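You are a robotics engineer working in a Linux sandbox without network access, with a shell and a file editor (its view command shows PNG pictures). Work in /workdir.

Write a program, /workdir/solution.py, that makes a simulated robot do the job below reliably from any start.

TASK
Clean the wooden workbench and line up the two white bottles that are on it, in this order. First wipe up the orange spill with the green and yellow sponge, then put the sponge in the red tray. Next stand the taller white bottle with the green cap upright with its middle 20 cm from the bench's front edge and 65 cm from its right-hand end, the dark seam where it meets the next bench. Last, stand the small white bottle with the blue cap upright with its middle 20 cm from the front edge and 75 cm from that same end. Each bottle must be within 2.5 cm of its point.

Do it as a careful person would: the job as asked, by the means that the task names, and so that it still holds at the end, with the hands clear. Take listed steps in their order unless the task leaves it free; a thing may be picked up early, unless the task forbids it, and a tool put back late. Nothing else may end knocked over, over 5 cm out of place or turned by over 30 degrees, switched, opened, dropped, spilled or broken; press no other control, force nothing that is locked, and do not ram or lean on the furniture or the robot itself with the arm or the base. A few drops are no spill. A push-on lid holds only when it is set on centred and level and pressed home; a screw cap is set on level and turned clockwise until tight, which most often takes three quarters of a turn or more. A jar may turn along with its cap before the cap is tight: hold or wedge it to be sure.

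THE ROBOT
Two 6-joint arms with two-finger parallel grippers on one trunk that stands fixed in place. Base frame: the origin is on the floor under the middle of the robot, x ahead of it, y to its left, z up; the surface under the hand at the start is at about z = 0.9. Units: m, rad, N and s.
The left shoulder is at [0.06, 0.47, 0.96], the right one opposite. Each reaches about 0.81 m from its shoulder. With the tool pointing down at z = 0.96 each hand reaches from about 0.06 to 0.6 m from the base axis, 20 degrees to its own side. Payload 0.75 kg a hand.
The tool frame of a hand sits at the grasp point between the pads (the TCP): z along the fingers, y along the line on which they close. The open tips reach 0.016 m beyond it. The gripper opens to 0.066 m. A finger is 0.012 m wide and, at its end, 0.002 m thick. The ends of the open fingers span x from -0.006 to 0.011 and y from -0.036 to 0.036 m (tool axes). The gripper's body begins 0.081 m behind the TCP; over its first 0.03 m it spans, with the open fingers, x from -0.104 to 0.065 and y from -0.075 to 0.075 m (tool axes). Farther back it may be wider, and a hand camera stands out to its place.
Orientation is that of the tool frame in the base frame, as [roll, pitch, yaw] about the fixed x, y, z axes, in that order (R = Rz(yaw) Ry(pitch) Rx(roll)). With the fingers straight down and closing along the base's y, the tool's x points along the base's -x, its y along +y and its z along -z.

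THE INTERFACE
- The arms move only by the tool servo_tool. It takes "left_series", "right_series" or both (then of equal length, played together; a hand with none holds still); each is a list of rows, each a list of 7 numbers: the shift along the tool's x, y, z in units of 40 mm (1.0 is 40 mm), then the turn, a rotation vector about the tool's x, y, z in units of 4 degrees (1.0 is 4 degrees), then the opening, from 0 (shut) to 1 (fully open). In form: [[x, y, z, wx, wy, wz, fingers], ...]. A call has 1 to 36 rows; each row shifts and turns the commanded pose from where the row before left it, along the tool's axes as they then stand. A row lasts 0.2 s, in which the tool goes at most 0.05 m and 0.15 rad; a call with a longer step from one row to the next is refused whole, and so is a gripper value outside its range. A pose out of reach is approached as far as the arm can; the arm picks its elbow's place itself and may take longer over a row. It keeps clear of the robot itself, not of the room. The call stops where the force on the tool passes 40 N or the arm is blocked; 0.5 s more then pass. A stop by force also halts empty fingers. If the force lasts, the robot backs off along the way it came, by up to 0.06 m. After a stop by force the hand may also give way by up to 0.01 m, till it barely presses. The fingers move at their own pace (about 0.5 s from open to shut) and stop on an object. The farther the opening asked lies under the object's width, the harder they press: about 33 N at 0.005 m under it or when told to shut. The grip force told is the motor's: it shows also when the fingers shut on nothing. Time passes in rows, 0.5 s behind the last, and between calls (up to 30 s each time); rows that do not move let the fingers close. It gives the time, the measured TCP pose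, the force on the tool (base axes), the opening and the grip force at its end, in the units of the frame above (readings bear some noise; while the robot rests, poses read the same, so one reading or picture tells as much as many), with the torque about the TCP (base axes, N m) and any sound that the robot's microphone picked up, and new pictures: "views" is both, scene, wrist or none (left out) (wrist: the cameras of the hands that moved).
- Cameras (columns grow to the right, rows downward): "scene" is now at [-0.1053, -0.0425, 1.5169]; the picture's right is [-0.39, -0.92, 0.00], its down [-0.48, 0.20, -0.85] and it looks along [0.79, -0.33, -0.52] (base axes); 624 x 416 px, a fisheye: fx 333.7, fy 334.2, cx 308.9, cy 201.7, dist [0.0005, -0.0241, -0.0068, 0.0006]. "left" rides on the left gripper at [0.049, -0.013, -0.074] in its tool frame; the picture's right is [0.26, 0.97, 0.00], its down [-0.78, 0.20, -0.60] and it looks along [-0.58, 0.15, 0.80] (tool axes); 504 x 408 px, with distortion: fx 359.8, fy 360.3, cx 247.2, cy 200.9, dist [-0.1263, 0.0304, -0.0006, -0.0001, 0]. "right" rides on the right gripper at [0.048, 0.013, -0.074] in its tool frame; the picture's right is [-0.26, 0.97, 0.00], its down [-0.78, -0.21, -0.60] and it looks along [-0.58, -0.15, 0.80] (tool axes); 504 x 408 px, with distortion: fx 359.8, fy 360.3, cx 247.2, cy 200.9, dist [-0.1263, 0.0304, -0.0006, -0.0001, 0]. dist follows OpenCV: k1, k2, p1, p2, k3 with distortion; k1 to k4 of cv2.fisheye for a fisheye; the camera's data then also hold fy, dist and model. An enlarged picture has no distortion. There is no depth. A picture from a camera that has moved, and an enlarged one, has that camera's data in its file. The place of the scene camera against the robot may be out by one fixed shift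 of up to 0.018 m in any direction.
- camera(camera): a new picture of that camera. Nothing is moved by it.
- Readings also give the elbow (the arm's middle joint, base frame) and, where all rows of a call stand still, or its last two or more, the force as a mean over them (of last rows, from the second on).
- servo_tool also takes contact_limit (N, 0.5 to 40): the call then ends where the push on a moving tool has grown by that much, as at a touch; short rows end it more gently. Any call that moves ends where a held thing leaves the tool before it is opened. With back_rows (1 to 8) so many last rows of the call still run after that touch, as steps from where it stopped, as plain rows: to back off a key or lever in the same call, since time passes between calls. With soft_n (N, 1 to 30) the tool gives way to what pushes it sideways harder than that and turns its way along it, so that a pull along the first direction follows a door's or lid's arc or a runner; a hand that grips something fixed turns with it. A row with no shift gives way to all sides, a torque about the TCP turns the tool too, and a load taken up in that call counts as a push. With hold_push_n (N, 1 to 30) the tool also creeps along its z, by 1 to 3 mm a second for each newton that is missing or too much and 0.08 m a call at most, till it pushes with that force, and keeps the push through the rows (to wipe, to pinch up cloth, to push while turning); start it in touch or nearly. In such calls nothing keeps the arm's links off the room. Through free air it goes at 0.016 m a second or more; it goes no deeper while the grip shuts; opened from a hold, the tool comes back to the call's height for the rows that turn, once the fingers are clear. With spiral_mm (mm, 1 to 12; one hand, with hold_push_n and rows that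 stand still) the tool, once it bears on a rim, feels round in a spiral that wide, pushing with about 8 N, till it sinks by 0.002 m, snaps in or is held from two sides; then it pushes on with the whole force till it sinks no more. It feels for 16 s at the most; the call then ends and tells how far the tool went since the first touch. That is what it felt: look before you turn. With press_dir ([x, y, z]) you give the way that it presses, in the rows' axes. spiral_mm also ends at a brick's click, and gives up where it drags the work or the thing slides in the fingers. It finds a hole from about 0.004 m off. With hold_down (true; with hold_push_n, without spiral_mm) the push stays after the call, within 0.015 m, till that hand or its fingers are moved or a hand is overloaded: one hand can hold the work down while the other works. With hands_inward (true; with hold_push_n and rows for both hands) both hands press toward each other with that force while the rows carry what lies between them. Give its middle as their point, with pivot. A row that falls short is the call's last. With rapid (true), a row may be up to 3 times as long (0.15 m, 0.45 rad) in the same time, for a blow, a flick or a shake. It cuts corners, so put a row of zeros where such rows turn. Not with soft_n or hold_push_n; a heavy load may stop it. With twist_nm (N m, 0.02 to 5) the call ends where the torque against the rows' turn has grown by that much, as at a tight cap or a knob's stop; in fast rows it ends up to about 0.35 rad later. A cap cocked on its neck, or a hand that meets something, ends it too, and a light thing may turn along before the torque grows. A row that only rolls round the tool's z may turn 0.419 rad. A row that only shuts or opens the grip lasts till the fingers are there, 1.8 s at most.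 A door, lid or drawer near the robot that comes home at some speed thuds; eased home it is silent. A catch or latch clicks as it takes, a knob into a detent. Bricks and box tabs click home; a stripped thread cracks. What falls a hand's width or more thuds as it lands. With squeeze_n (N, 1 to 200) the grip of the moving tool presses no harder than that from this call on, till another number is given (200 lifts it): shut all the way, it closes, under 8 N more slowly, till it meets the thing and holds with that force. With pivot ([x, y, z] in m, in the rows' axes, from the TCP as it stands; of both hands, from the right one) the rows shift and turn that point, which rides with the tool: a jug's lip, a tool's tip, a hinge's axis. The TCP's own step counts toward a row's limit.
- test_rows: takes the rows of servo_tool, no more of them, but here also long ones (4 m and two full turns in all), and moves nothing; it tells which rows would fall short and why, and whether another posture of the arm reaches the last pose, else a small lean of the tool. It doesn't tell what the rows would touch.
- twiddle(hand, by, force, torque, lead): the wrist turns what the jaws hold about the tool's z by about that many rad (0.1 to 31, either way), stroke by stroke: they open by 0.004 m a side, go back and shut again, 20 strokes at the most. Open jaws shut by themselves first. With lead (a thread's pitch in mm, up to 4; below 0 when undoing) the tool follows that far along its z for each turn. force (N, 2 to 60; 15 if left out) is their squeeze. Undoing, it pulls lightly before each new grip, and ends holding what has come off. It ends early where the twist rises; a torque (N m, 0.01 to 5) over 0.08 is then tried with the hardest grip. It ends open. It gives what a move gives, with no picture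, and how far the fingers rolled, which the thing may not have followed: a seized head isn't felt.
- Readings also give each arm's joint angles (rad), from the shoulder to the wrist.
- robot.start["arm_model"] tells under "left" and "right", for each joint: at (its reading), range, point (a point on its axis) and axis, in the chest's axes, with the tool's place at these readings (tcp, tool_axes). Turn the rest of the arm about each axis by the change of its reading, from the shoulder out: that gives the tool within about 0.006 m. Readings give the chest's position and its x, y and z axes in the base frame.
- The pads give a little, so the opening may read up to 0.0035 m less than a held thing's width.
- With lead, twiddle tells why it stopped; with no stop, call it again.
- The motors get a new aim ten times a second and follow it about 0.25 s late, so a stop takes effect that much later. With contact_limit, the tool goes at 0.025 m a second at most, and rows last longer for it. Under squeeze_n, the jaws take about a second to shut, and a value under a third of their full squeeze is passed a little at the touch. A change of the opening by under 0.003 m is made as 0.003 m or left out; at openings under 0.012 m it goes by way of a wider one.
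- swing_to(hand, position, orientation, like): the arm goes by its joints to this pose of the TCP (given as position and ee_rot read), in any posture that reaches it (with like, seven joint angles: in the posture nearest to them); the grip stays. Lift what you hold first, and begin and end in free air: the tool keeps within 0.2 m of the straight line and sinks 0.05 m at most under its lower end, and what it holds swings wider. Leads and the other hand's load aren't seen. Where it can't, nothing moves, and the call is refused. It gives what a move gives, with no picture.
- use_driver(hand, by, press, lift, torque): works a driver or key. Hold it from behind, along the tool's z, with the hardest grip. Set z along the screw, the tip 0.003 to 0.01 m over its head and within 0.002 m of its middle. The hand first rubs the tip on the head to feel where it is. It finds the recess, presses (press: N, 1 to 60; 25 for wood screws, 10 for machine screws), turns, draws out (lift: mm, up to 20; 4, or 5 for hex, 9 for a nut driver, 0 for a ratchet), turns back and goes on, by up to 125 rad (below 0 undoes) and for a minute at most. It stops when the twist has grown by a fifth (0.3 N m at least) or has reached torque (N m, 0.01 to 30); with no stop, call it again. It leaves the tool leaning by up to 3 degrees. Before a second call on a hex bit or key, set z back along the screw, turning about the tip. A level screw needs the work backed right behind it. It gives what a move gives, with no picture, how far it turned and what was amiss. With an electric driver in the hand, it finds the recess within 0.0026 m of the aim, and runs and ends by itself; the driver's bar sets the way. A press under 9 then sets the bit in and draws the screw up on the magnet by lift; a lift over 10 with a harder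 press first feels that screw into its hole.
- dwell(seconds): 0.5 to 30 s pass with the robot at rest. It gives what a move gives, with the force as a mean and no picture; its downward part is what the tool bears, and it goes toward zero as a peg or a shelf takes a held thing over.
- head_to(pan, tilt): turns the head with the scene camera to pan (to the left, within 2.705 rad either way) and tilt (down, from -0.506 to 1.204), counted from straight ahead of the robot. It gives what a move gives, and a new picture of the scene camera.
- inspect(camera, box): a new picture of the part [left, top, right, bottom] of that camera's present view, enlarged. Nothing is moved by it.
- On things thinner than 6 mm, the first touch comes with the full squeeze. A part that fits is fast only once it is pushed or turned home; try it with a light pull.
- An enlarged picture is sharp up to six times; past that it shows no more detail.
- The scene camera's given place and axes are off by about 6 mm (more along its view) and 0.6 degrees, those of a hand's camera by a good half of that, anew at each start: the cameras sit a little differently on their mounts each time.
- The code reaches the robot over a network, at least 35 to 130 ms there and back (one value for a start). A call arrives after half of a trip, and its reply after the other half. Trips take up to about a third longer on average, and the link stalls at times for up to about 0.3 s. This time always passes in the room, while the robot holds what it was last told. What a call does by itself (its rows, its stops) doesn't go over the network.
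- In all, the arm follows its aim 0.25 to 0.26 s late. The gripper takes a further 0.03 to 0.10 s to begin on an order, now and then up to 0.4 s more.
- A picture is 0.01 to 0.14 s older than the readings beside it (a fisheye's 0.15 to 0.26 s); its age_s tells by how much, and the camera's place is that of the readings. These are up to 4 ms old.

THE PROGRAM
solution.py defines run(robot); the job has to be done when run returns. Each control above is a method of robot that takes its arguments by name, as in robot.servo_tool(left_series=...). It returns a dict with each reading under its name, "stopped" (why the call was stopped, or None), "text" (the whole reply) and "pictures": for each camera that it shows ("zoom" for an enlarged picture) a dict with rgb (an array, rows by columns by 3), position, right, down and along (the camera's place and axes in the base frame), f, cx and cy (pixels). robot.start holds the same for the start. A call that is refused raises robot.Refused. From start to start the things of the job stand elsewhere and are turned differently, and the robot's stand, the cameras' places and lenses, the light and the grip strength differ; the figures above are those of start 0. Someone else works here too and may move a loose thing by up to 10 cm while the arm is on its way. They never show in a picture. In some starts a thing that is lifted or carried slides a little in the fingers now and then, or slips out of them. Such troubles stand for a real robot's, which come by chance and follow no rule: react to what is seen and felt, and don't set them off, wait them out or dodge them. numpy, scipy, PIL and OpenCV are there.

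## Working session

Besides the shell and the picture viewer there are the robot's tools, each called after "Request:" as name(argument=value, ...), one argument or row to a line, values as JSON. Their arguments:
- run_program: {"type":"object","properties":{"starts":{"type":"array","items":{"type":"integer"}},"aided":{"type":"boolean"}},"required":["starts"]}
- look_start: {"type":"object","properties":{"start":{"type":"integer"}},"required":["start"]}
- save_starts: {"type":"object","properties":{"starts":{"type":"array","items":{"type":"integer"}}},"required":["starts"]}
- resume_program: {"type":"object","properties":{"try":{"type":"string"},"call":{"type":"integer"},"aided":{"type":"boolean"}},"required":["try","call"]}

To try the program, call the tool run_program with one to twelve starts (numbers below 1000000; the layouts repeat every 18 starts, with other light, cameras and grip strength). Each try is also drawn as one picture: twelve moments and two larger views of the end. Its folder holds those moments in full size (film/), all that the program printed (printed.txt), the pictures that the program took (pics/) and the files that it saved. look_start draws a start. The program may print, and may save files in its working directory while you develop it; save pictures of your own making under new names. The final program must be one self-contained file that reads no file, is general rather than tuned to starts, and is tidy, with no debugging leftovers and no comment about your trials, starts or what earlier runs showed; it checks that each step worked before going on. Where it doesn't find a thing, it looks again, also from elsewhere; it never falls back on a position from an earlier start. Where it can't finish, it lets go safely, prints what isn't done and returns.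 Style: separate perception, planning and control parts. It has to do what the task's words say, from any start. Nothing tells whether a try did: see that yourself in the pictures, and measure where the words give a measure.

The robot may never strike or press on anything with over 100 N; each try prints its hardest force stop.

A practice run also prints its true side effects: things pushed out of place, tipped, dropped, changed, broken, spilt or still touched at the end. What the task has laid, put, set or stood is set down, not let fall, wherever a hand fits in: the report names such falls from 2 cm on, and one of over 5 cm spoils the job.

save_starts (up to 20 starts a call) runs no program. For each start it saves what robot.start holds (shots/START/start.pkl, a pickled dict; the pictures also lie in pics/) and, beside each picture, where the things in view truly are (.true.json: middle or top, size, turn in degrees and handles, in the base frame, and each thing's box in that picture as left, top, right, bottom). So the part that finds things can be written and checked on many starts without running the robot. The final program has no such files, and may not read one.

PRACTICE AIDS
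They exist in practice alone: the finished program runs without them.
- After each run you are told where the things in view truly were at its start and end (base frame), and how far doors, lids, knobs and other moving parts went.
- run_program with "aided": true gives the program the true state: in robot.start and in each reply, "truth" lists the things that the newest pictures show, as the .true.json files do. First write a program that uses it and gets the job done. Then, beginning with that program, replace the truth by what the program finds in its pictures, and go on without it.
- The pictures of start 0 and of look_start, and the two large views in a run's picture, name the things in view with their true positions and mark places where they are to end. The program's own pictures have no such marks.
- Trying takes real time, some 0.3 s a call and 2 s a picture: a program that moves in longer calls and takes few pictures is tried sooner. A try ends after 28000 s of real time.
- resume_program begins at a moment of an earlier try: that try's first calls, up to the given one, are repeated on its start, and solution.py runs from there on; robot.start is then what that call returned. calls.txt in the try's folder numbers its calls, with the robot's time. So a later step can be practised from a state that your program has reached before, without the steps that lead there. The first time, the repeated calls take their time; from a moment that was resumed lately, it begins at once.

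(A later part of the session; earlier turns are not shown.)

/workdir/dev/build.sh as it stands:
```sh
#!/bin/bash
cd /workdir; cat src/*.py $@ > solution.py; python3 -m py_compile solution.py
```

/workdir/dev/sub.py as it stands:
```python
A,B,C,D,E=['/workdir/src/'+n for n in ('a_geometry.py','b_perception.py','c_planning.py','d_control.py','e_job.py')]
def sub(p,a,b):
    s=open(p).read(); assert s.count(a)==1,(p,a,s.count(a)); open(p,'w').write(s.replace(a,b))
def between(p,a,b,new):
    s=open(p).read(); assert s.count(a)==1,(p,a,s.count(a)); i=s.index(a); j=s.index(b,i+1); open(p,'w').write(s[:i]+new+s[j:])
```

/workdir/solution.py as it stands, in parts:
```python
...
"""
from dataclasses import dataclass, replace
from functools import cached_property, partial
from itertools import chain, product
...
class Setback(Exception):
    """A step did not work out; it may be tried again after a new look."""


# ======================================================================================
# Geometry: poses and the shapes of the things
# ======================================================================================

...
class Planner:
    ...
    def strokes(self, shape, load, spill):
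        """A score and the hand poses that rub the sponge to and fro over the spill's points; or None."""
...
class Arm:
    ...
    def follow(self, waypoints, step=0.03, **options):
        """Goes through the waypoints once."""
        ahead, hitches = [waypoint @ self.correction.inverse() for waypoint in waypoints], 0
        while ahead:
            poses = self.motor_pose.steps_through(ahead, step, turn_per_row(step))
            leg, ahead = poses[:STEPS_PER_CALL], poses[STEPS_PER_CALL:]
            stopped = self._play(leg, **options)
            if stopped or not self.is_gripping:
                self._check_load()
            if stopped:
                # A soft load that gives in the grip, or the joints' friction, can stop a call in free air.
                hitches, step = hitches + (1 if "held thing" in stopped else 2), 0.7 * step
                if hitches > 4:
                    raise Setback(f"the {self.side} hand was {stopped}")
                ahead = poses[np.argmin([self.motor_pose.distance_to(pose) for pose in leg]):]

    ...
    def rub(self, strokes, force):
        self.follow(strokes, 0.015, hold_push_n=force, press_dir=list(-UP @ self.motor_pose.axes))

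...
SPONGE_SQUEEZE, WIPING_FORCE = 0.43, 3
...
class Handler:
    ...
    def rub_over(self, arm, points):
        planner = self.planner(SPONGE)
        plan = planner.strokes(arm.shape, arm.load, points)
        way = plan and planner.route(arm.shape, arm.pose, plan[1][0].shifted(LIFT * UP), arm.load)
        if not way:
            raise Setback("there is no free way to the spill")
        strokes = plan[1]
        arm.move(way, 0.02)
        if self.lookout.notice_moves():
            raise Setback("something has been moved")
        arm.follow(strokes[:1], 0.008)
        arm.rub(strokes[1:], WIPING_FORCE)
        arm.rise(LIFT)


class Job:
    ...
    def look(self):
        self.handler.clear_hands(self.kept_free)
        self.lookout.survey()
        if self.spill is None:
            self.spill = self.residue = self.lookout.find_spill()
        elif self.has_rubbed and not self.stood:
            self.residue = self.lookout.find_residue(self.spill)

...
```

Request:
run_program(
  starts=[55,59,77,78,79,80],
  aided=true,
)

```text
start 55: the program ran to its end; ended at 261 s after 216 calls; force stops 2, the hardest at 40 N; side effects: none; picture: runs/036_start55/film.png
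truly, at the start (base frame, m): sponge middle [0.261, 0.021, 0.916]; red tray middle [0.45, -0.18, 0.922], turned 90.0 degrees; tyre sealant bottle middle [0.428, 0.266, 0.965], turned -68.0 degrees; tyre bench top top [0.368, 0.12, 0.9], turned -90.0 degrees; thread lock bottle middle [0.323, 0.281, 0.945], turned -138.0 degrees; tube patch middle [0.3, -0.22, 0.901], turned 90.0 degrees; tube patch middle [0.32, -0.26, 0.901], turned 90.0 degrees; tube patch middle [0.3, -0.3, 0.901], turned 90.0 degrees; air hose middle [0.637, 0.143, 0.912]; rubber mallet middle [0.545, 0.42, 0.929], turned 90.0 degrees
truly, at the end (base frame, m): sponge middle [0.467, -0.203, 0.92]; red tray middle [0.453, -0.18, 0.922], turned 90.0 degrees; tyre sealant bottle middle [0.419, 0.018, 0.965], turned 17.0 degrees; tyre bench top top [0.368, 0.12, 0.9], turned -90.0 degrees; thread lock bottle middle [0.42, 0.118, 0.945], turned -164.0 degrees; half-filled inner tube middle [0.4, -0.48, 0.915], turned 130.0 degrees; tube patch middle [0.3, -0.3, 0.901], turned 90.0 degrees; half-filled inner tube middle [0.36, -0.75, 0.915], turned 130.0 degrees; rubber mallet middle [0.545, 0.42, 0.929], turned 90.0 degrees; tube patch middle [0.32, -0.26, 0.901], turned 90.0 degrees; scooter wheel middle [0.37, 0.72, 0.925], turned -70.0 degrees; patch press power switch middle [0.58, -0.555, 0.924], turned to -0.0 degrees (shut 0.0, open 50.0); patch press start button middle [0.593, -0.5, 0.93], slid to -0.0 (shut 0.0, open 0.003); tube patch middle [0.3, -0.22, 0.901], turned 90.0 degrees
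truly, parts that move: patch press power switch turns from 0 (shut) to 50 (open) degrees: -0 at the start, -0 to -0 on the way, -0 at the end; patch press start button slides from 0 (shut) to 3 (open) mm: -0 at the start, -0 to -0 on the way, -0 at the end; tyre inflator vent button slides from 0 (shut) to 3 (open) mm: -0 at the start, -0 to -0 on the way, -0 at the end; tyre inflator fill button slides from 0 (shut) to 3 (open) mm: -0 at the start, -0 to -0 on the way, -0 at the end; tyre inflator pressure dial turns from 0 (shut) to 120 (open) degrees: -0 at the start, -0 to -0 on the way, -0 at the end; bead breaker lever turns from 0 (shut) to 70 (open) degrees: -0 at the start, -0 to -0 on the way, -0 at the end; compressor power switch turns from 0 (shut) to 50 (open) degrees: -0 at the start, -0 to -0 on the way, -0 at the end
TROUBLE tall bottle falls toward -153
Setback: injected.
TROUBLE small bottle falls toward -84
Setback: injected.
The job is done.

start 59: the program ran to its end; ended at 278 s after 232 calls; force stops 1, the hardest at 40 N; side effects: none; picture: runs/036_start59/film.png
truly, at the start (base frame, m): sponge middle [0.408, -0.208, 0.916]; red tray middle [0.475, -0.354, 0.922], turned -7.0 degrees; tyre sealant bottle middle [0.515, 0.1, 0.965], turned 126.0 degrees; tyre bench top top [0.418, 0.02, 0.9], turned -90.0 degrees; thread lock bottle middle [0.299, 0.128, 0.945], turned 60.0 degrees; tube patch middle [0.35, -0.32, 0.901], turned 90.0 degrees; tube patch middle [0.37, -0.36, 0.901], turned 90.0 degrees; tube patch middle [0.35, -0.4, 0.901], turned 90.0 degrees; air hose middle [0.687, 0.043, 0.912]
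truly, at the end (base frame, m): sponge middle [0.493, -0.354, 0.92]; red tray middle [0.475, -0.356, 0.922], turned -6.0 degrees; tyre sealant bottle middle [0.475, -0.09, 0.965], turned 138.0 degrees; tyre bench top top [0.418, 0.02, 0.9], turned -90.0 degrees; thread lock bottle middle [0.465, 0.01, 0.945], turned -142.0 degrees; tube patch middle [0.35, -0.4, 0.901], turned 90.0 degrees; half-filled inner tube middle [0.45, -0.58, 0.915], turned 130.0 degrees; tube patch middle [0.37, -0.36, 0.901], turned 90.0 degrees; scooter wheel middle [0.42, 0.62, 0.925], turned -70.0 degrees; tube patch middle [0.35, -0.32, 0.901], turned 90.0 degrees; rubber mallet middle [0.596, 0.32, 0.929], turned 90.0 degrees; half-filled inner tube middle [0.41, -0.85, 0.915], turned 130.0 degrees; patch press start button middle [0.643, -0.6, 0.93], slid to -0.0 (shut 0.0, open 0.003)
truly, parts that move: patch press start button slides from 0 (shut) to 3 (open) mm: -0 at the start, -0 to -0 on the way, -0 at the end; patch press power switch turns from 0 (shut) to 50 (open) degrees: -0 at the start, -0 to -0 on the way, -0 at the end; tyre inflator vent button slides from 0 (shut) to 3 (open) mm: -0 at the start, -0 to -0 on the way, -0 at the end; tyre inflator fill button slides from 0 (shut) to 3 (open) mm: -0 at the start, -0 to -0 on the way, -0 at the end; tyre inflator pressure dial turns from 0 (shut) to 120 (open) degrees: -0 at the start, -0 to -0 on the way, -0 at the end; bead breaker lever turns from 0 (shut) to 70 (open) degrees: -0 at the start, -0 to -0 on the way, -0 at the end; compressor power switch turns from 0 (shut) to 50 (open) degrees: -0 at the start, -0 to -0 on the way, -0 at the end; compressor drain valve turns from 0 (shut) to 90 (open) degrees: -0 at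 the start, -0 to -0 on the way, -0 at the end
TROUBLE tall bottle falls toward -166
Setback: injected.
TROUBLE small bottle falls toward -124
Setback: injected.
The job is done.

start 77: the program ran to its end; ended at 193 s after 159 calls; force stops 0; side effects: none; picture: runs/036_start77/film.png
truly, at the start (base frame, m): sponge middle [0.408, -0.208, 0.916]; red tray middle [0.475, -0.354, 0.922], turned -7.0 degrees; tyre sealant bottle middle [0.515, 0.1, 0.965], turned 126.0 degrees; tyre bench top top [0.418, 0.02, 0.9], turned -90.0 degrees; thread lock bottle middle [0.299, 0.128, 0.945], turned 60.0 degrees; tube patch middle [0.35, -0.32, 0.901], turned 90.0 degrees; tube patch middle [0.37, -0.36, 0.901], turned 90.0 degrees; tube patch middle [0.35, -0.4, 0.901], turned 90.0 degrees; air hose middle [0.687, 0.043, 0.912]
truly, at the end (base frame, m): sponge middle [0.489, -0.355, 0.92]; red tray middle [0.475, -0.354, 0.922], turned -7.0 degrees; tyre sealant bottle middle [0.474, -0.092, 0.965], turned -122.0 degrees; tyre bench top top [0.418, 0.02, 0.9], turned -90.0 degrees; thread lock bottle middle [0.462, 0.007, 0.945], turned 116.0 degrees; tube patch middle [0.35, -0.4, 0.901], turned 90.0 degrees; half-filled inner tube middle [0.45, -0.58, 0.915], turned 130.0 degrees; tube patch middle [0.37, -0.36, 0.901], turned 90.0 degrees; scooter wheel middle [0.42, 0.62, 0.925], turned -70.0 degrees; tube patch middle [0.35, -0.32, 0.901], turned 90.0 degrees; rubber mallet middle [0.595, 0.32, 0.929], turned 90.0 degrees; half-filled inner tube middle [0.41, -0.85, 0.915], turned 130.0 degrees; patch press start button middle [0.643, -0.6, 0.93], slid to -0.0 (shut 0.0, open 0.003); patch press power switch middle [0.63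, -0.655, 0.924], turned to -0.0 degrees (shut 0.0, open 50.0)
truly, parts that move: patch press start button slides from 0 (shut) to 3 (open) mm: -0 at the start, -0 to -0 on the way, -0 at the end; patch press power switch turns from 0 (shut) to 50 (open) degrees: -0 at the start, -0 to -0 on the way, -0 at the end; tyre inflator vent button slides from 0 (shut) to 3 (open) mm: -0 at the start, -0 to -0 on the way, -0 at the end; tyre inflator fill button slides from 0 (shut) to 3 (open) mm: -0 at the start, -0 to -0 on the way, -0 at the end; tyre inflator pressure dial turns from 0 (shut) to 120 (open) degrees: -0 at the start, -0 to -0 on the way, -0 at the end; bead breaker lever turns from 0 (shut) to 70 (open) degrees: -0 at the start, -0 to -0 on the way, -0 at the end; compressor power switch turns from 0 (shut) to 50 (open) degrees: -0 at the start, -0 to -0 on the way, -0 at the end
TROUBLE tall bottle falls toward -119
Setback: injected.
TROUBLE small bottle falls toward -126
Setback: injected.
The job is done.

start 78: the program ran to its end; ended at 414 s after 332 calls; force stops 4, the hardest at 40 N; side effects: none; picture: runs/036_start78/film.png
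truly, at the start (base frame, m): sponge middle [0.351, -0.063, 0.916]; red tray middle [0.481, -0.232, 0.922], turned -9.0 degrees; tyre sealant bottle middle [0.502, 0.095, 0.965], turned -90.0 degrees; tyre bench top top [0.418, 0.02, 0.9], turned -90.0 degrees; thread lock bottle middle [0.317, 0.088, 0.945], turned 66.0 degrees; tube patch middle [0.35, -0.32, 0.901], turned 90.0 degrees; tube patch middle [0.37, -0.36, 0.901], turned 90.0 degrees; tube patch middle [0.35, -0.4, 0.901], turned 90.0 degrees; air hose middle [0.687, 0.043, 0.912]
truly, at the end (base frame, m): sponge middle [0.478, -0.225, 0.92]; red tray middle [0.481, -0.233, 0.922], turned -9.0 degrees; tyre sealant bottle middle [0.47, -0.082, 0.965], turned -128.0 degrees; tyre bench top top [0.418, 0.02, 0.9], turned -90.0 degrees; thread lock bottle middle [0.474, 0.016, 0.945], turned 43.0 degrees; tube patch middle [0.35, -0.4, 0.901], turned 90.0 degrees; half-filled inner tube middle [0.45, -0.58, 0.915], turned 130.0 degrees; tube patch middle [0.37, -0.36, 0.901], turned 90.0 degrees; scooter wheel middle [0.42, 0.62, 0.925], turned -70.0 degrees; tube patch middle [0.35, -0.32, 0.901], turned 90.0 degrees; rubber mallet middle [0.595, 0.32, 0.929], turned 90.0 degrees; half-filled inner tube middle [0.41, -0.85, 0.915], turned 130.0 degrees; patch press start button middle [0.643, -0.6, 0.93], slid to -0.0 (shut 0.0, open 0.003); patch press power switch middle [0.63, -0.655, 0.924], turned to -0.0 degrees (shut 0.0, open 50.0)
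truly, parts that move: patch press start button slides from 0 (shut) to 3 (open) mm: -0 at the start, -0 to -0 on the way, -0 at the end; patch press power switch turns from 0 (shut) to 50 (open) degrees: -0 at the start, -0 to -0 on the way, -0 at the end; tyre inflator vent button slides from 0 (shut) to 3 (open) mm: -0 at the start, -0 to -0 on the way, -0 at the end; tyre inflator fill button slides from 0 (shut) to 3 (open) mm: -0 at the start, -0 to -0 on the way, -0 at the end; tyre inflator pressure dial turns from 0 (shut) to 120 (open) degrees: -0 at the start, -0 to -0 on the way, -0 at the end; bead breaker lever turns from 0 (shut) to 70 (open) degrees: -0 at the start, -0 to -0 on the way, -0 at the end; compressor power switch turns from 0 (shut) to 50 (open) degrees: -0 at the start, -0 to -0 on the way, -0 at the end
Setback: the right hand was stopped in row 8 (right hand): the force on the tool passed its limit at 40 N (the readings are from after the stop); the commanded pose is now the measured one.
TROUBLE tall bottle falls toward -2
Setback: injected.
TROUBLE small bottle falls toward 21
Setback: injected.
The job is done.

start 79: the program ran to its end; ended at 271 s after 222 calls; force stops 0; side effects: none; picture: runs/036_start79/film.png
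truly, at the start (base frame, m): sponge middle [0.3, -0.16, 0.916]; red tray middle [0.454, -0.326, 0.922], turned -70.0 degrees; tyre sealant bottle middle [0.426, 0.099, 0.965], turned 60.0 degrees; tyre bench top top [0.368, 0.02, 0.9], turned -90.0 degrees; thread lock bottle middle [0.304, 0.106, 0.945], turned -68.0 degrees; tube patch middle [0.3, -0.32, 0.901], turned 90.0 degrees; tube patch middle [0.32, -0.36, 0.901], turned 90.0 degrees; tube patch middle [0.3, -0.4, 0.901], turned 90.0 degrees; air hose middle [0.637, 0.043, 0.912]
truly, at the end (base frame, m): sponge middle [0.458, -0.327, 0.92]; red tray middle [0.454, -0.326, 0.922], turned -70.0 degrees; tyre sealant bottle middle [0.412, -0.08, 0.965], turned -170.0 degrees; tyre bench top top [0.368, 0.02, 0.9], turned -90.0 degrees; thread lock bottle middle [0.41, 0.016, 0.945], turned 153.0 degrees; half-filled inner tube middle [0.4, -0.58, 0.915], turned 130.0 degrees; tube patch middle [0.3, -0.4, 0.901], turned 90.0 degrees; tube patch middle [0.32, -0.36, 0.901], turned 90.0 degrees; scooter wheel middle [0.37, 0.62, 0.925], turned -70.0 degrees; tube patch middle [0.3, -0.32, 0.901], turned 90.0 degrees; rubber mallet middle [0.545, 0.32, 0.929], turned 90.0 degrees; patch press start button middle [0.593, -0.6, 0.93], slid to -0.0 (shut 0.0, open 0.003); patch press power switch middle [0.58, -0.655, 0.924], turned to -0.0 degrees (shut 0.0, open 50.0); half-filled inner tube middle [0.36, -0.85, 0.915], turned 130.0 degrees
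truly, parts that move: patch press start button slides from 0 (shut) to 3 (open) mm: -0 at the start, -0 to -0 on the way, -0 at the end; patch press power switch turns from 0 (shut) to 50 (open) degrees: -0 at the start, -0 to -0 on the way, -0 at the end; tyre inflator vent button slides from 0 (shut) to 3 (open) mm: -0 at the start, -0 to -0 on the way, -0 at the end; tyre inflator fill button slides from 0 (shut) to 3 (open) mm: -0 at the start, -0 to -0 on the way, -0 at the end; tyre inflator pressure dial turns from 0 (shut) to 120 (open) degrees: -0 at the start, -0 to -0 on the way, -0 at the end; bead breaker lever turns from 0 (shut) to 70 (open) degrees: -0 at the start, -0 to -0 on the way, -0 at the end; compressor power switch turns from 0 (shut) to 50 (open) degrees: -0 at the start, -0 to -0 on the way, -0 at the end
TROUBLE tall bottle falls toward 109
Setback: injected.
TROUBLE small bottle falls toward 104
Setback: injected.
Setback: the hand's camera does not see the tall bottle where it was.
The job is done.

start 80: the program ran to its end; ended at 266 s after 229 calls; force stops 0; side effects: none; picture: runs/036_start80/film.png
truly, at the start (base frame, m): sponge middle [0.316, -0.14, 0.916]; red tray middle [0.481, -0.149, 0.922], turned -180.0 degrees; tyre sealant bottle middle [0.483, 0.178, 0.965], turned -26.0 degrees; tyre bench top top [0.418, 0.07, 0.9], turned -90.0 degrees; thread lock bottle middle [0.401, 0.179, 0.945], turned -2.0 degrees; tube patch middle [0.35, -0.27, 0.901], turned 90.0 degrees; tube patch middle [0.37, -0.31, 0.901], turned 90.0 degrees; tube patch middle [0.35, -0.35, 0.901], turned 90.0 degrees; air hose middle [0.687, 0.093, 0.912]; rubber mallet middle [0.595, 0.37, 0.929], turned 90.0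 degrees
truly, at the end (base frame, m): sponge middle [0.472, -0.154, 0.92]; red tray middle [0.481, -0.149, 0.922], turned -180.0 degrees; tyre sealant bottle middle [0.471, -0.021, 0.965], turned 138.0 degrees; tyre bench top top [0.418, 0.07, 0.9], turned -90.0 degrees; thread lock bottle middle [0.464, 0.062, 0.945], turned -97.0 degrees; half-filled inner tube middle [0.45, -0.53, 0.915], turned 130.0 degrees; tube patch middle [0.35, -0.35, 0.901], turned 90.0 degrees; scooter wheel middle [0.42, 0.67, 0.925], turned -70.0 degrees; tube patch middle [0.37, -0.31, 0.901], turned 90.0 degrees; tube patch middle [0.35, -0.27, 0.901], turned 90.0 degrees; half-filled inner tube middle [0.41, -0.8, 0.915], turned 130.0 degrees; rubber mallet middle [0.595, 0.37, 0.929], turned 90.0 degrees; patch press power switch middle [0.63, -0.605, 0.924], turned to -0.0 degrees (shut 0.0, open 50.0); patch press start button middle [0.643, -0.55, 0.93], slid to -0.0 (shut 0.0, open 0.003)
truly, parts that move: patch press power switch turns from 0 (shut) to 50 (open) degrees: -0 at the start, -0 to -0 on the way, -0 at the end; patch press start button slides from 0 (shut) to 3 (open) mm: -0 at the start, -0 to -0 on the way, -0 at the end; tyre inflator vent button slides from 0 (shut) to 3 (open) mm: -0 at the start, -0 to -0 on the way, -0 at the end; tyre inflator fill button slides from 0 (shut) to 3 (open) mm: -0 at the start, -0 to -0 on the way, -0 at the end; tyre inflator pressure dial turns from 0 (shut) to 120 (open) degrees: -0 at the start, -0 to -0 on the way, -0 at the end; bead breaker lever turns from 0 (shut) to 70 (open) degrees: -0 at the start, -0 to -0 on the way, -0 at the end; compressor power switch turns from 0 (shut) to 50 (open) degrees: -0 at the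 start, -0 to -0 on the way, -0 at the end
TROUBLE tall bottle falls toward -141
Setback: injected.
TROUBLE small bottle falls toward -17
Setback: injected.
The job is done.
```

```bash
cd /workdir; grep -n -E "STOP|##|survey \{" runs/036_start78/log.txt | cut -c1-200; echo; n=$(grep -n "## Setback: the right" runs/036_start78/log.txt | cut -d: -f1); sed -n "$((n-14)),$((n+12))p" runs/036_start78/log.txt | sed 's/STOP stopped in \(row [0-9]*\)[^|]*/STOP \1 /' | cut -c1-190; echo; grep -n -E "##|survey \{|NONE" runs/036_start79/log.txt | cut -c1-220; grep -E "survey \{" runs/036_start77/log.txt | tail -1
```

```text
10:    survey {'small': ([0.32, 0.086], 0), 'tall ': ([0.506, 0.093], 0), 'red t': ([0.485, -0.236], 0), 'spong': ([0.353, -0.066], 0)} corner [0.2694, -0.7336]
44:41 ser rub<rub_over r16 t51 p[0.431, -0.007, 0.916] F[12.9, 16.9, 5.7] g0.030/11.5 STOP stopped in row 10 (right hand): the force on the tool passed its limit at 40 N (the readings are from after t
48:45 ser rub<rub_over r16 t62 p[0.443, -0.023, 0.918] F[-6.6, -6.7, -3.3] g0.030/12.1 STOP stopped in row 13 (right hand): the force on the tool passed its limit at 40 N (the readings are from after 
50:47 ser rub<rub_over r16 t66 p[0.456, -0.025, 0.917] F[12.7, 14.2, 5.3] g0.030/11.9 STOP stopped in row 8 (right hand): the force on the tool passed its limit at 40 N (the readings are from after th
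52:## Setback: the right hand was stopped in row 8 (right hand): the force on the tool passed its limit at 40 N (the readings are from after the stop); the commanded pose is now the measured one.
78:    survey {'small': ([0.32, 0.086], 0), 'tall ': ([0.506, 0.093], 0), 'red t': ([0.485, -0.236], 0), 'spong': ([0.345, -0.071], 0)} corner [0.2694, -0.7336]
114:106 ser rub<rub_over r16 t143 p[0.467, -0.051, 0.916] F[12.9, 12.6, 6.6] g0.030/12.7 STOP stopped in row 9 (right hand): the force on the tool passed its limit at 40 N (the readings are from after
147:    survey {'small': ([0.32, 0.086], 0), 'tall ': ([0.506, 0.093], 0), 'red t': ([0.485, -0.236], 0), 'spong': ([0.485, -0.229], 0)} corner [0.2694, -0.7336]
166:## TROUBLE tall bottle falls toward -2
169:## Setback: injected.
179:    survey {'small': ([0.32, 0.086], 0), 'tall ': ([0.484, -0.111], 90), 'red t': ([0.485, -0.236], 0), 'spong': ([0.485, -0.229], 0)} corner [0.2694, -0.7336]
221:    survey {'small': ([0.32, 0.086], 0), 'tall ': ([0.29, -0.029], 90), 'red t': ([0.485, -0.237], 0), 'spong': ([0.485, -0.23], 0)} corner [0.2694, -0.7336]
260:    survey {'small': ([0.32, 0.086], 0), 'tall ': ([0.474, -0.085], 0), 'red t': ([0.485, -0.237], 0), 'spong': ([0.485, -0.23], 0)} corner [0.2694, -0.7336]
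276:## TROUBLE small bottle falls toward 21
279:## Setback: injected.
289:    survey {'small': ([0.484, 0.02], 90), 'tall ': ([0.474, -0.085], 0), 'red t': ([0.485, -0.237], 0), 'spong': ([0.485, -0.23], 0)} corner [0.2694, -0.7336]
328:    survey {'small': ([0.308, 0.083], 90), 'tall ': ([0.474, -0.086], 0), 'red t': ([0.485, -0.237], 0), 'spong': ([0.485, -0.23], 0)} corner [0.2694, -0.7336]
368:    survey {'small': ([0.478, 0.013], 0), 'tall ': ([0.474, -0.086], 0), 'red t': ([0.485, -0.237], 0), 'spong': ([0.485, -0.23], 0)} corner [0.2694, -0.7336]
369:## The job is done.

35 ser rise<take r2 t42 p[0.366, -0.058, 0.933] F[-1.3, -0.5, -9.2] g0.029/11.4 | spong [0.366, -0.063, 0.93] 0.947
36 ser move<rub_over r4 t44 p[0.421, -0.066, 0.94] F[-13.6, -12.8, -0.8] g0.029/11.1 | spong [0.419, -0.07, 0.936] 0.953
37 ser move<rub_over r5 t46 p[0.482, -0.071, 0.942] F[-15.9, -14.8, -3.1] g0.029/11.4 | spong [0.477, -0.074, 0.937] 0.955
38 ser move<rub_over r1 t46 p[0.482, -0.073, 0.94] F[-3.7, -3.4, 0.9] g0.029/11.5 | spong [0.477, -0.075, 0.936] 0.954
39 ins zoom<notice_moves | spong [0.476, -0.075, 0.936] 0.954
40 ser rub_over<wipe r3 t48 p[0.478, -0.072, 0.921] F[3.1, 1.8, 7.7] g0.029/12.1 | spong [0.473, -0.075, 0.917] 0.934
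41 ser rub<rub_over r16 t51 p[0.431, -0.007, 0.916] F[12.9, 16.9, 5.7] g0.030/11.5 STOP row 10 | spong [0.425, -0.01, 0.916] 0.933
42 ser set_fingers<rub r2 t52 p[0.431, -0.007, 0.916] F[12.7, 15.5, 6.3] g0.030/11.5
43 ser rub<rub_over r16 t56 p[0.5, -0.035, 0.917] F[-0.3, -1.4, 6.9] g0.029/11.5 | spong [0.494, -0.038, 0.916] 0.933
44 ser rub<rub_over r16 t59 p[0.425, -0.009, 0.916] F[18.5, 18.3, 9.6] g0.029/12.2 | spong [0.42, -0.011, 0.916] 0.934
45 ser rub<rub_over r16 t62 p[0.443, -0.023, 0.918] F[-6.6, -6.7, -3.3] g0.030/12.1 STOP row 13 | spong [0.437, -0.026, 0.917] 0.933
46 ser set_fingers<rub r2 t63 p[0.444, -0.023, 0.92] F[-13.1, -14.0, -3.9] g0.030/11.4 | spong [0.438, -0.025, 0.917] 0.934
47 ser rub<rub_over r16 t66 p[0.456, -0.025, 0.917] F[12.7, 14.2, 5.3] g0.030/11.9 STOP row 8 | spong [0.45, -0.028, 0.916] 0.933
48 ser set_fingers<rub r2 t67 p[0.455, -0.025, 0.917] F[11.0, 11.9, 3.6] g0.030/11.9
## Setback: the right hand was stopped in row 8 (right hand): the force on the tool passed its limit at 40 N (the readings are from after the stop); the commanded pose is now the measured on
49 ser move<get_rid_of_load r4 t68 p[0.43, -0.038, 0.919] F[13.7, 15.5, -1.8] g0.030/11.1 | spong [0.423, -0.038, 0.917] 0.934
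50 ser move<get_rid_of_load r4 t69 p[0.401, -0.05, 0.925] F[9.0, 12.0, -3.7] g0.030/12.0 | spong [0.393, -0.047, 0.92] 0.938
51 ser move<get_rid_of_load r4 t71 p[0.376, -0.06, 0.935] F[-8.3, -15.6, -4.1] g0.030/11.7 | spong [0.369, -0.055, 0.929] 0.947
52 ser move<get_rid_of_load r4 t72 p[0.35, -0.072, 0.941] F[-8.9, -19.2, -3.8] g0.030/10.7 | spong [0.343, -0.065, 0.935] 0.953
53 ser move<get_rid_of_load r1 t73 p[0.348, -0.072, 0.939] F[-2.1, -2.0, 2.8] g0.030/11.4 | spong [0.341, -0.064, 0.934] 0.952
54 ser lower<set_down r1 t74 p[0.349, -0.073, 0.934] F[0.5, 3.5, 5.7] g0.030/11.7 | spong [0.342, -0.066, 0.928] 0.946
55 ser lower<set_down r3 t75 p[0.35, -0.073, 0.925] F[1.2, 5.3, 6.2] g0.030/11.3 | spong [0.343, -0.066, 0.919] 0.937
56 ser set_fingers<let_go r2 t77 p[0.35, -0.073, 0.925] F[2.7, 6.3, 1.8] g0.066/0.0 | spong [0.343, -0.066, 0.916] 0.932
57 ser leave_sponge<set_down r2 t78 p[0.351, -0.073, 0.955] F[-1.3, -0.9, -8.9] g0.066/0.1 | spong [0.342, -0.068, 0.916] 0.932
58 ser move<leave_sponge r4 t79 p[0.349, -0.074, 0.958] F[9.7, 18.8, 1.5] g0.066/0.1
59 ser move<leave_sponge r5 t81 p[0.351, -0.072, 0.961] F[-9.2, -16.6, -3.7] g0.066/0.0
60 ser move<leave_sponge r5 t82 p[0.349, -0.074, 0.958] F[-12.0, -21.5, -3.6] g0.066/0.0

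10:    survey {'small': ([0.307, 0.105], 0), 'tall ': ([0.429, 0.098], 0), 'red t': ([0.459, -0.329], 0), 'spong': ([0.302, -0.161], 0)} corner [0.2202, -0.7316]
72:    survey {'small': ([0.307, 0.105], 0), 'tall ': ([0.429, 0.098], 0), 'red t': ([0.459, -0.329], 0), 'spong': ([0.464, -0.331], 0)} corner [0.2202, -0.7316]
90:## TROUBLE tall bottle falls toward 109
93:## Setback: injected.
103:    survey {'small': ([0.307, 0.105], 0), 'tall ': ([0.424, 0.026], 90), 'red t': ([0.459, -0.329], 0), 'spong': ([0.464, -0.331], 0)} corner [0.2202, -0.7316]
123:## TROUBLE small bottle falls toward 104
126:## Setback: injected.
136:    survey {'small': ([0.304, 0.05], 90), 'tall ': ([0.424, 0.026], 90), 'red t': ([0.459, -0.329], 0), 'spong': ([0.464, -0.331], 0)} corner [0.2202, -0.7316]
149:## Setback: the hand's camera does not see the tall bottle where it was.
158:    survey {'small': ([0.304, 0.05], 90), 'tall ': ([0.424, 0.026], 90), 'red t': ([0.459, -0.329], 0), 'spong': ([0.464, -0.331], 0)} corner [0.2202, -0.7316]
204:    survey {'small': ([0.304, 0.05], 90), 'tall ': ([0.416, -0.082], 0), 'red t': ([0.459, -0.329], 0), 'spong': ([0.464, -0.331], 0)} corner [0.2202, -0.7316]
249:    survey {'small': ([0.414, 0.015], 0), 'tall ': ([0.416, -0.082], 0), 'red t': ([0.459, -0.329], 0), 'spong': ([0.464, -0.331], 0)} corner [0.2202, -0.7316]
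250:## The job is done.
    survey {'small': ([0.467, 0.007], 0), 'tall ': ([0.477, -0.094], 0), 'red t': ([0.48, -0.357], 0), 'spong': ([0.497, -0.358], 0)} corner [0.2712, -0.7319]
```

```bash
cd /workdir/dev; python3 - <<'EOF'
from sub import *
sub(A,'''from dataclasses import dataclass, replace
''','''from contextlib import suppress
from dataclasses import dataclass, replace
''')
sub(A,'''    """A step did not work out; it may be tried again after a new look."""
''','''    """A step did not work out; it may be tried again after a new look."""


class Stuck(Setback):
    """A hand was stopped again and again on its way."""
''')
sub(D,'''                    raise Setback(f"the {self.side} hand was {stopped}")''','''                    raise Stuck(f"the {self.side} hand was {stopped}")''')
sub(E,'''        arm.rub(strokes[1:], WIPING_FORCE)
''','''        with suppress(Stuck):  # What unfinished strokes leave is seen and wiped in the next pass.
            arm.rub(strokes[1:], WIPING_FORCE)
''')
EOF
cd ..; dev/build.sh; awk 'length>120' solution.py; grep -n "#" solution.py | grep -v "=====" | cut -c1-170; grep -n -i -E "open\(|truth|pickle|start [0-9]|trial|debug" solution.py; wc -l solution.py
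```

```text
31:# Geometry: poses and the shapes of the things
221:# Perception: pictures, colours and fitting shapes to them
405:# ---- Straight edges: the robot's deck and the bench -------------------------------------
523:# ---- The things on the bench ------------------------------------------------------------------
582:    # The shoulder hides the lower part of a cap that points away from the camera.
699:# ---- The things, seen from a hand ------------------------------------------------------------
746:        parts = parts[1:]  # The coloured part may be out of sight where it is not on top.
750:        # Shaded white is hard to tell from wood by its colour, so the body is matched by contrast.
766:# Planning: what the arms reach, what they keep clear of, and which way they go
770:MARGIN, TIGHT_MARGIN = 0.005, -0.006  # The balls that stand for a hand are a little larger than it is.
772:FREE_DEPTH = 0.38  # Machines stand on the bench beyond this distance from its front edge.
774:# How far the leading fingertip is outside the sponge's side and under its top, and how the hand leans.
1018:            climbs = [(0.065, True), (0.1, True), (0.14, True)]  # A bottle that is righted swings its foot down.
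1171:# Control: the head and the arms
1218:        self.lead = np.zeros(3)  # How far the orders are ahead of the three inner joints, within their slack.
1222:        self.astride = None  # The pose of the sponge while it lies between the open fingers.
1265:        # A stop takes the orders back to where the joints are.
1287:                # A soft load that gives in the grip, or the joints' friction, can stop a call in free air.
1374:# The job: keeping track of the things, handling them, and the steps in their order
1580:        # After many refusals the picture is doubted, and the grip itself has to tell.
1608:            # The fingertips reach nearly as low as the sponge, so they are kept off the support.
1679:        with suppress(Stuck):  # What unfinished strokes leave is seen and wiped in the next pass.
1767:                # The last rounds only clear the hands and look.
1781 solution.py
```

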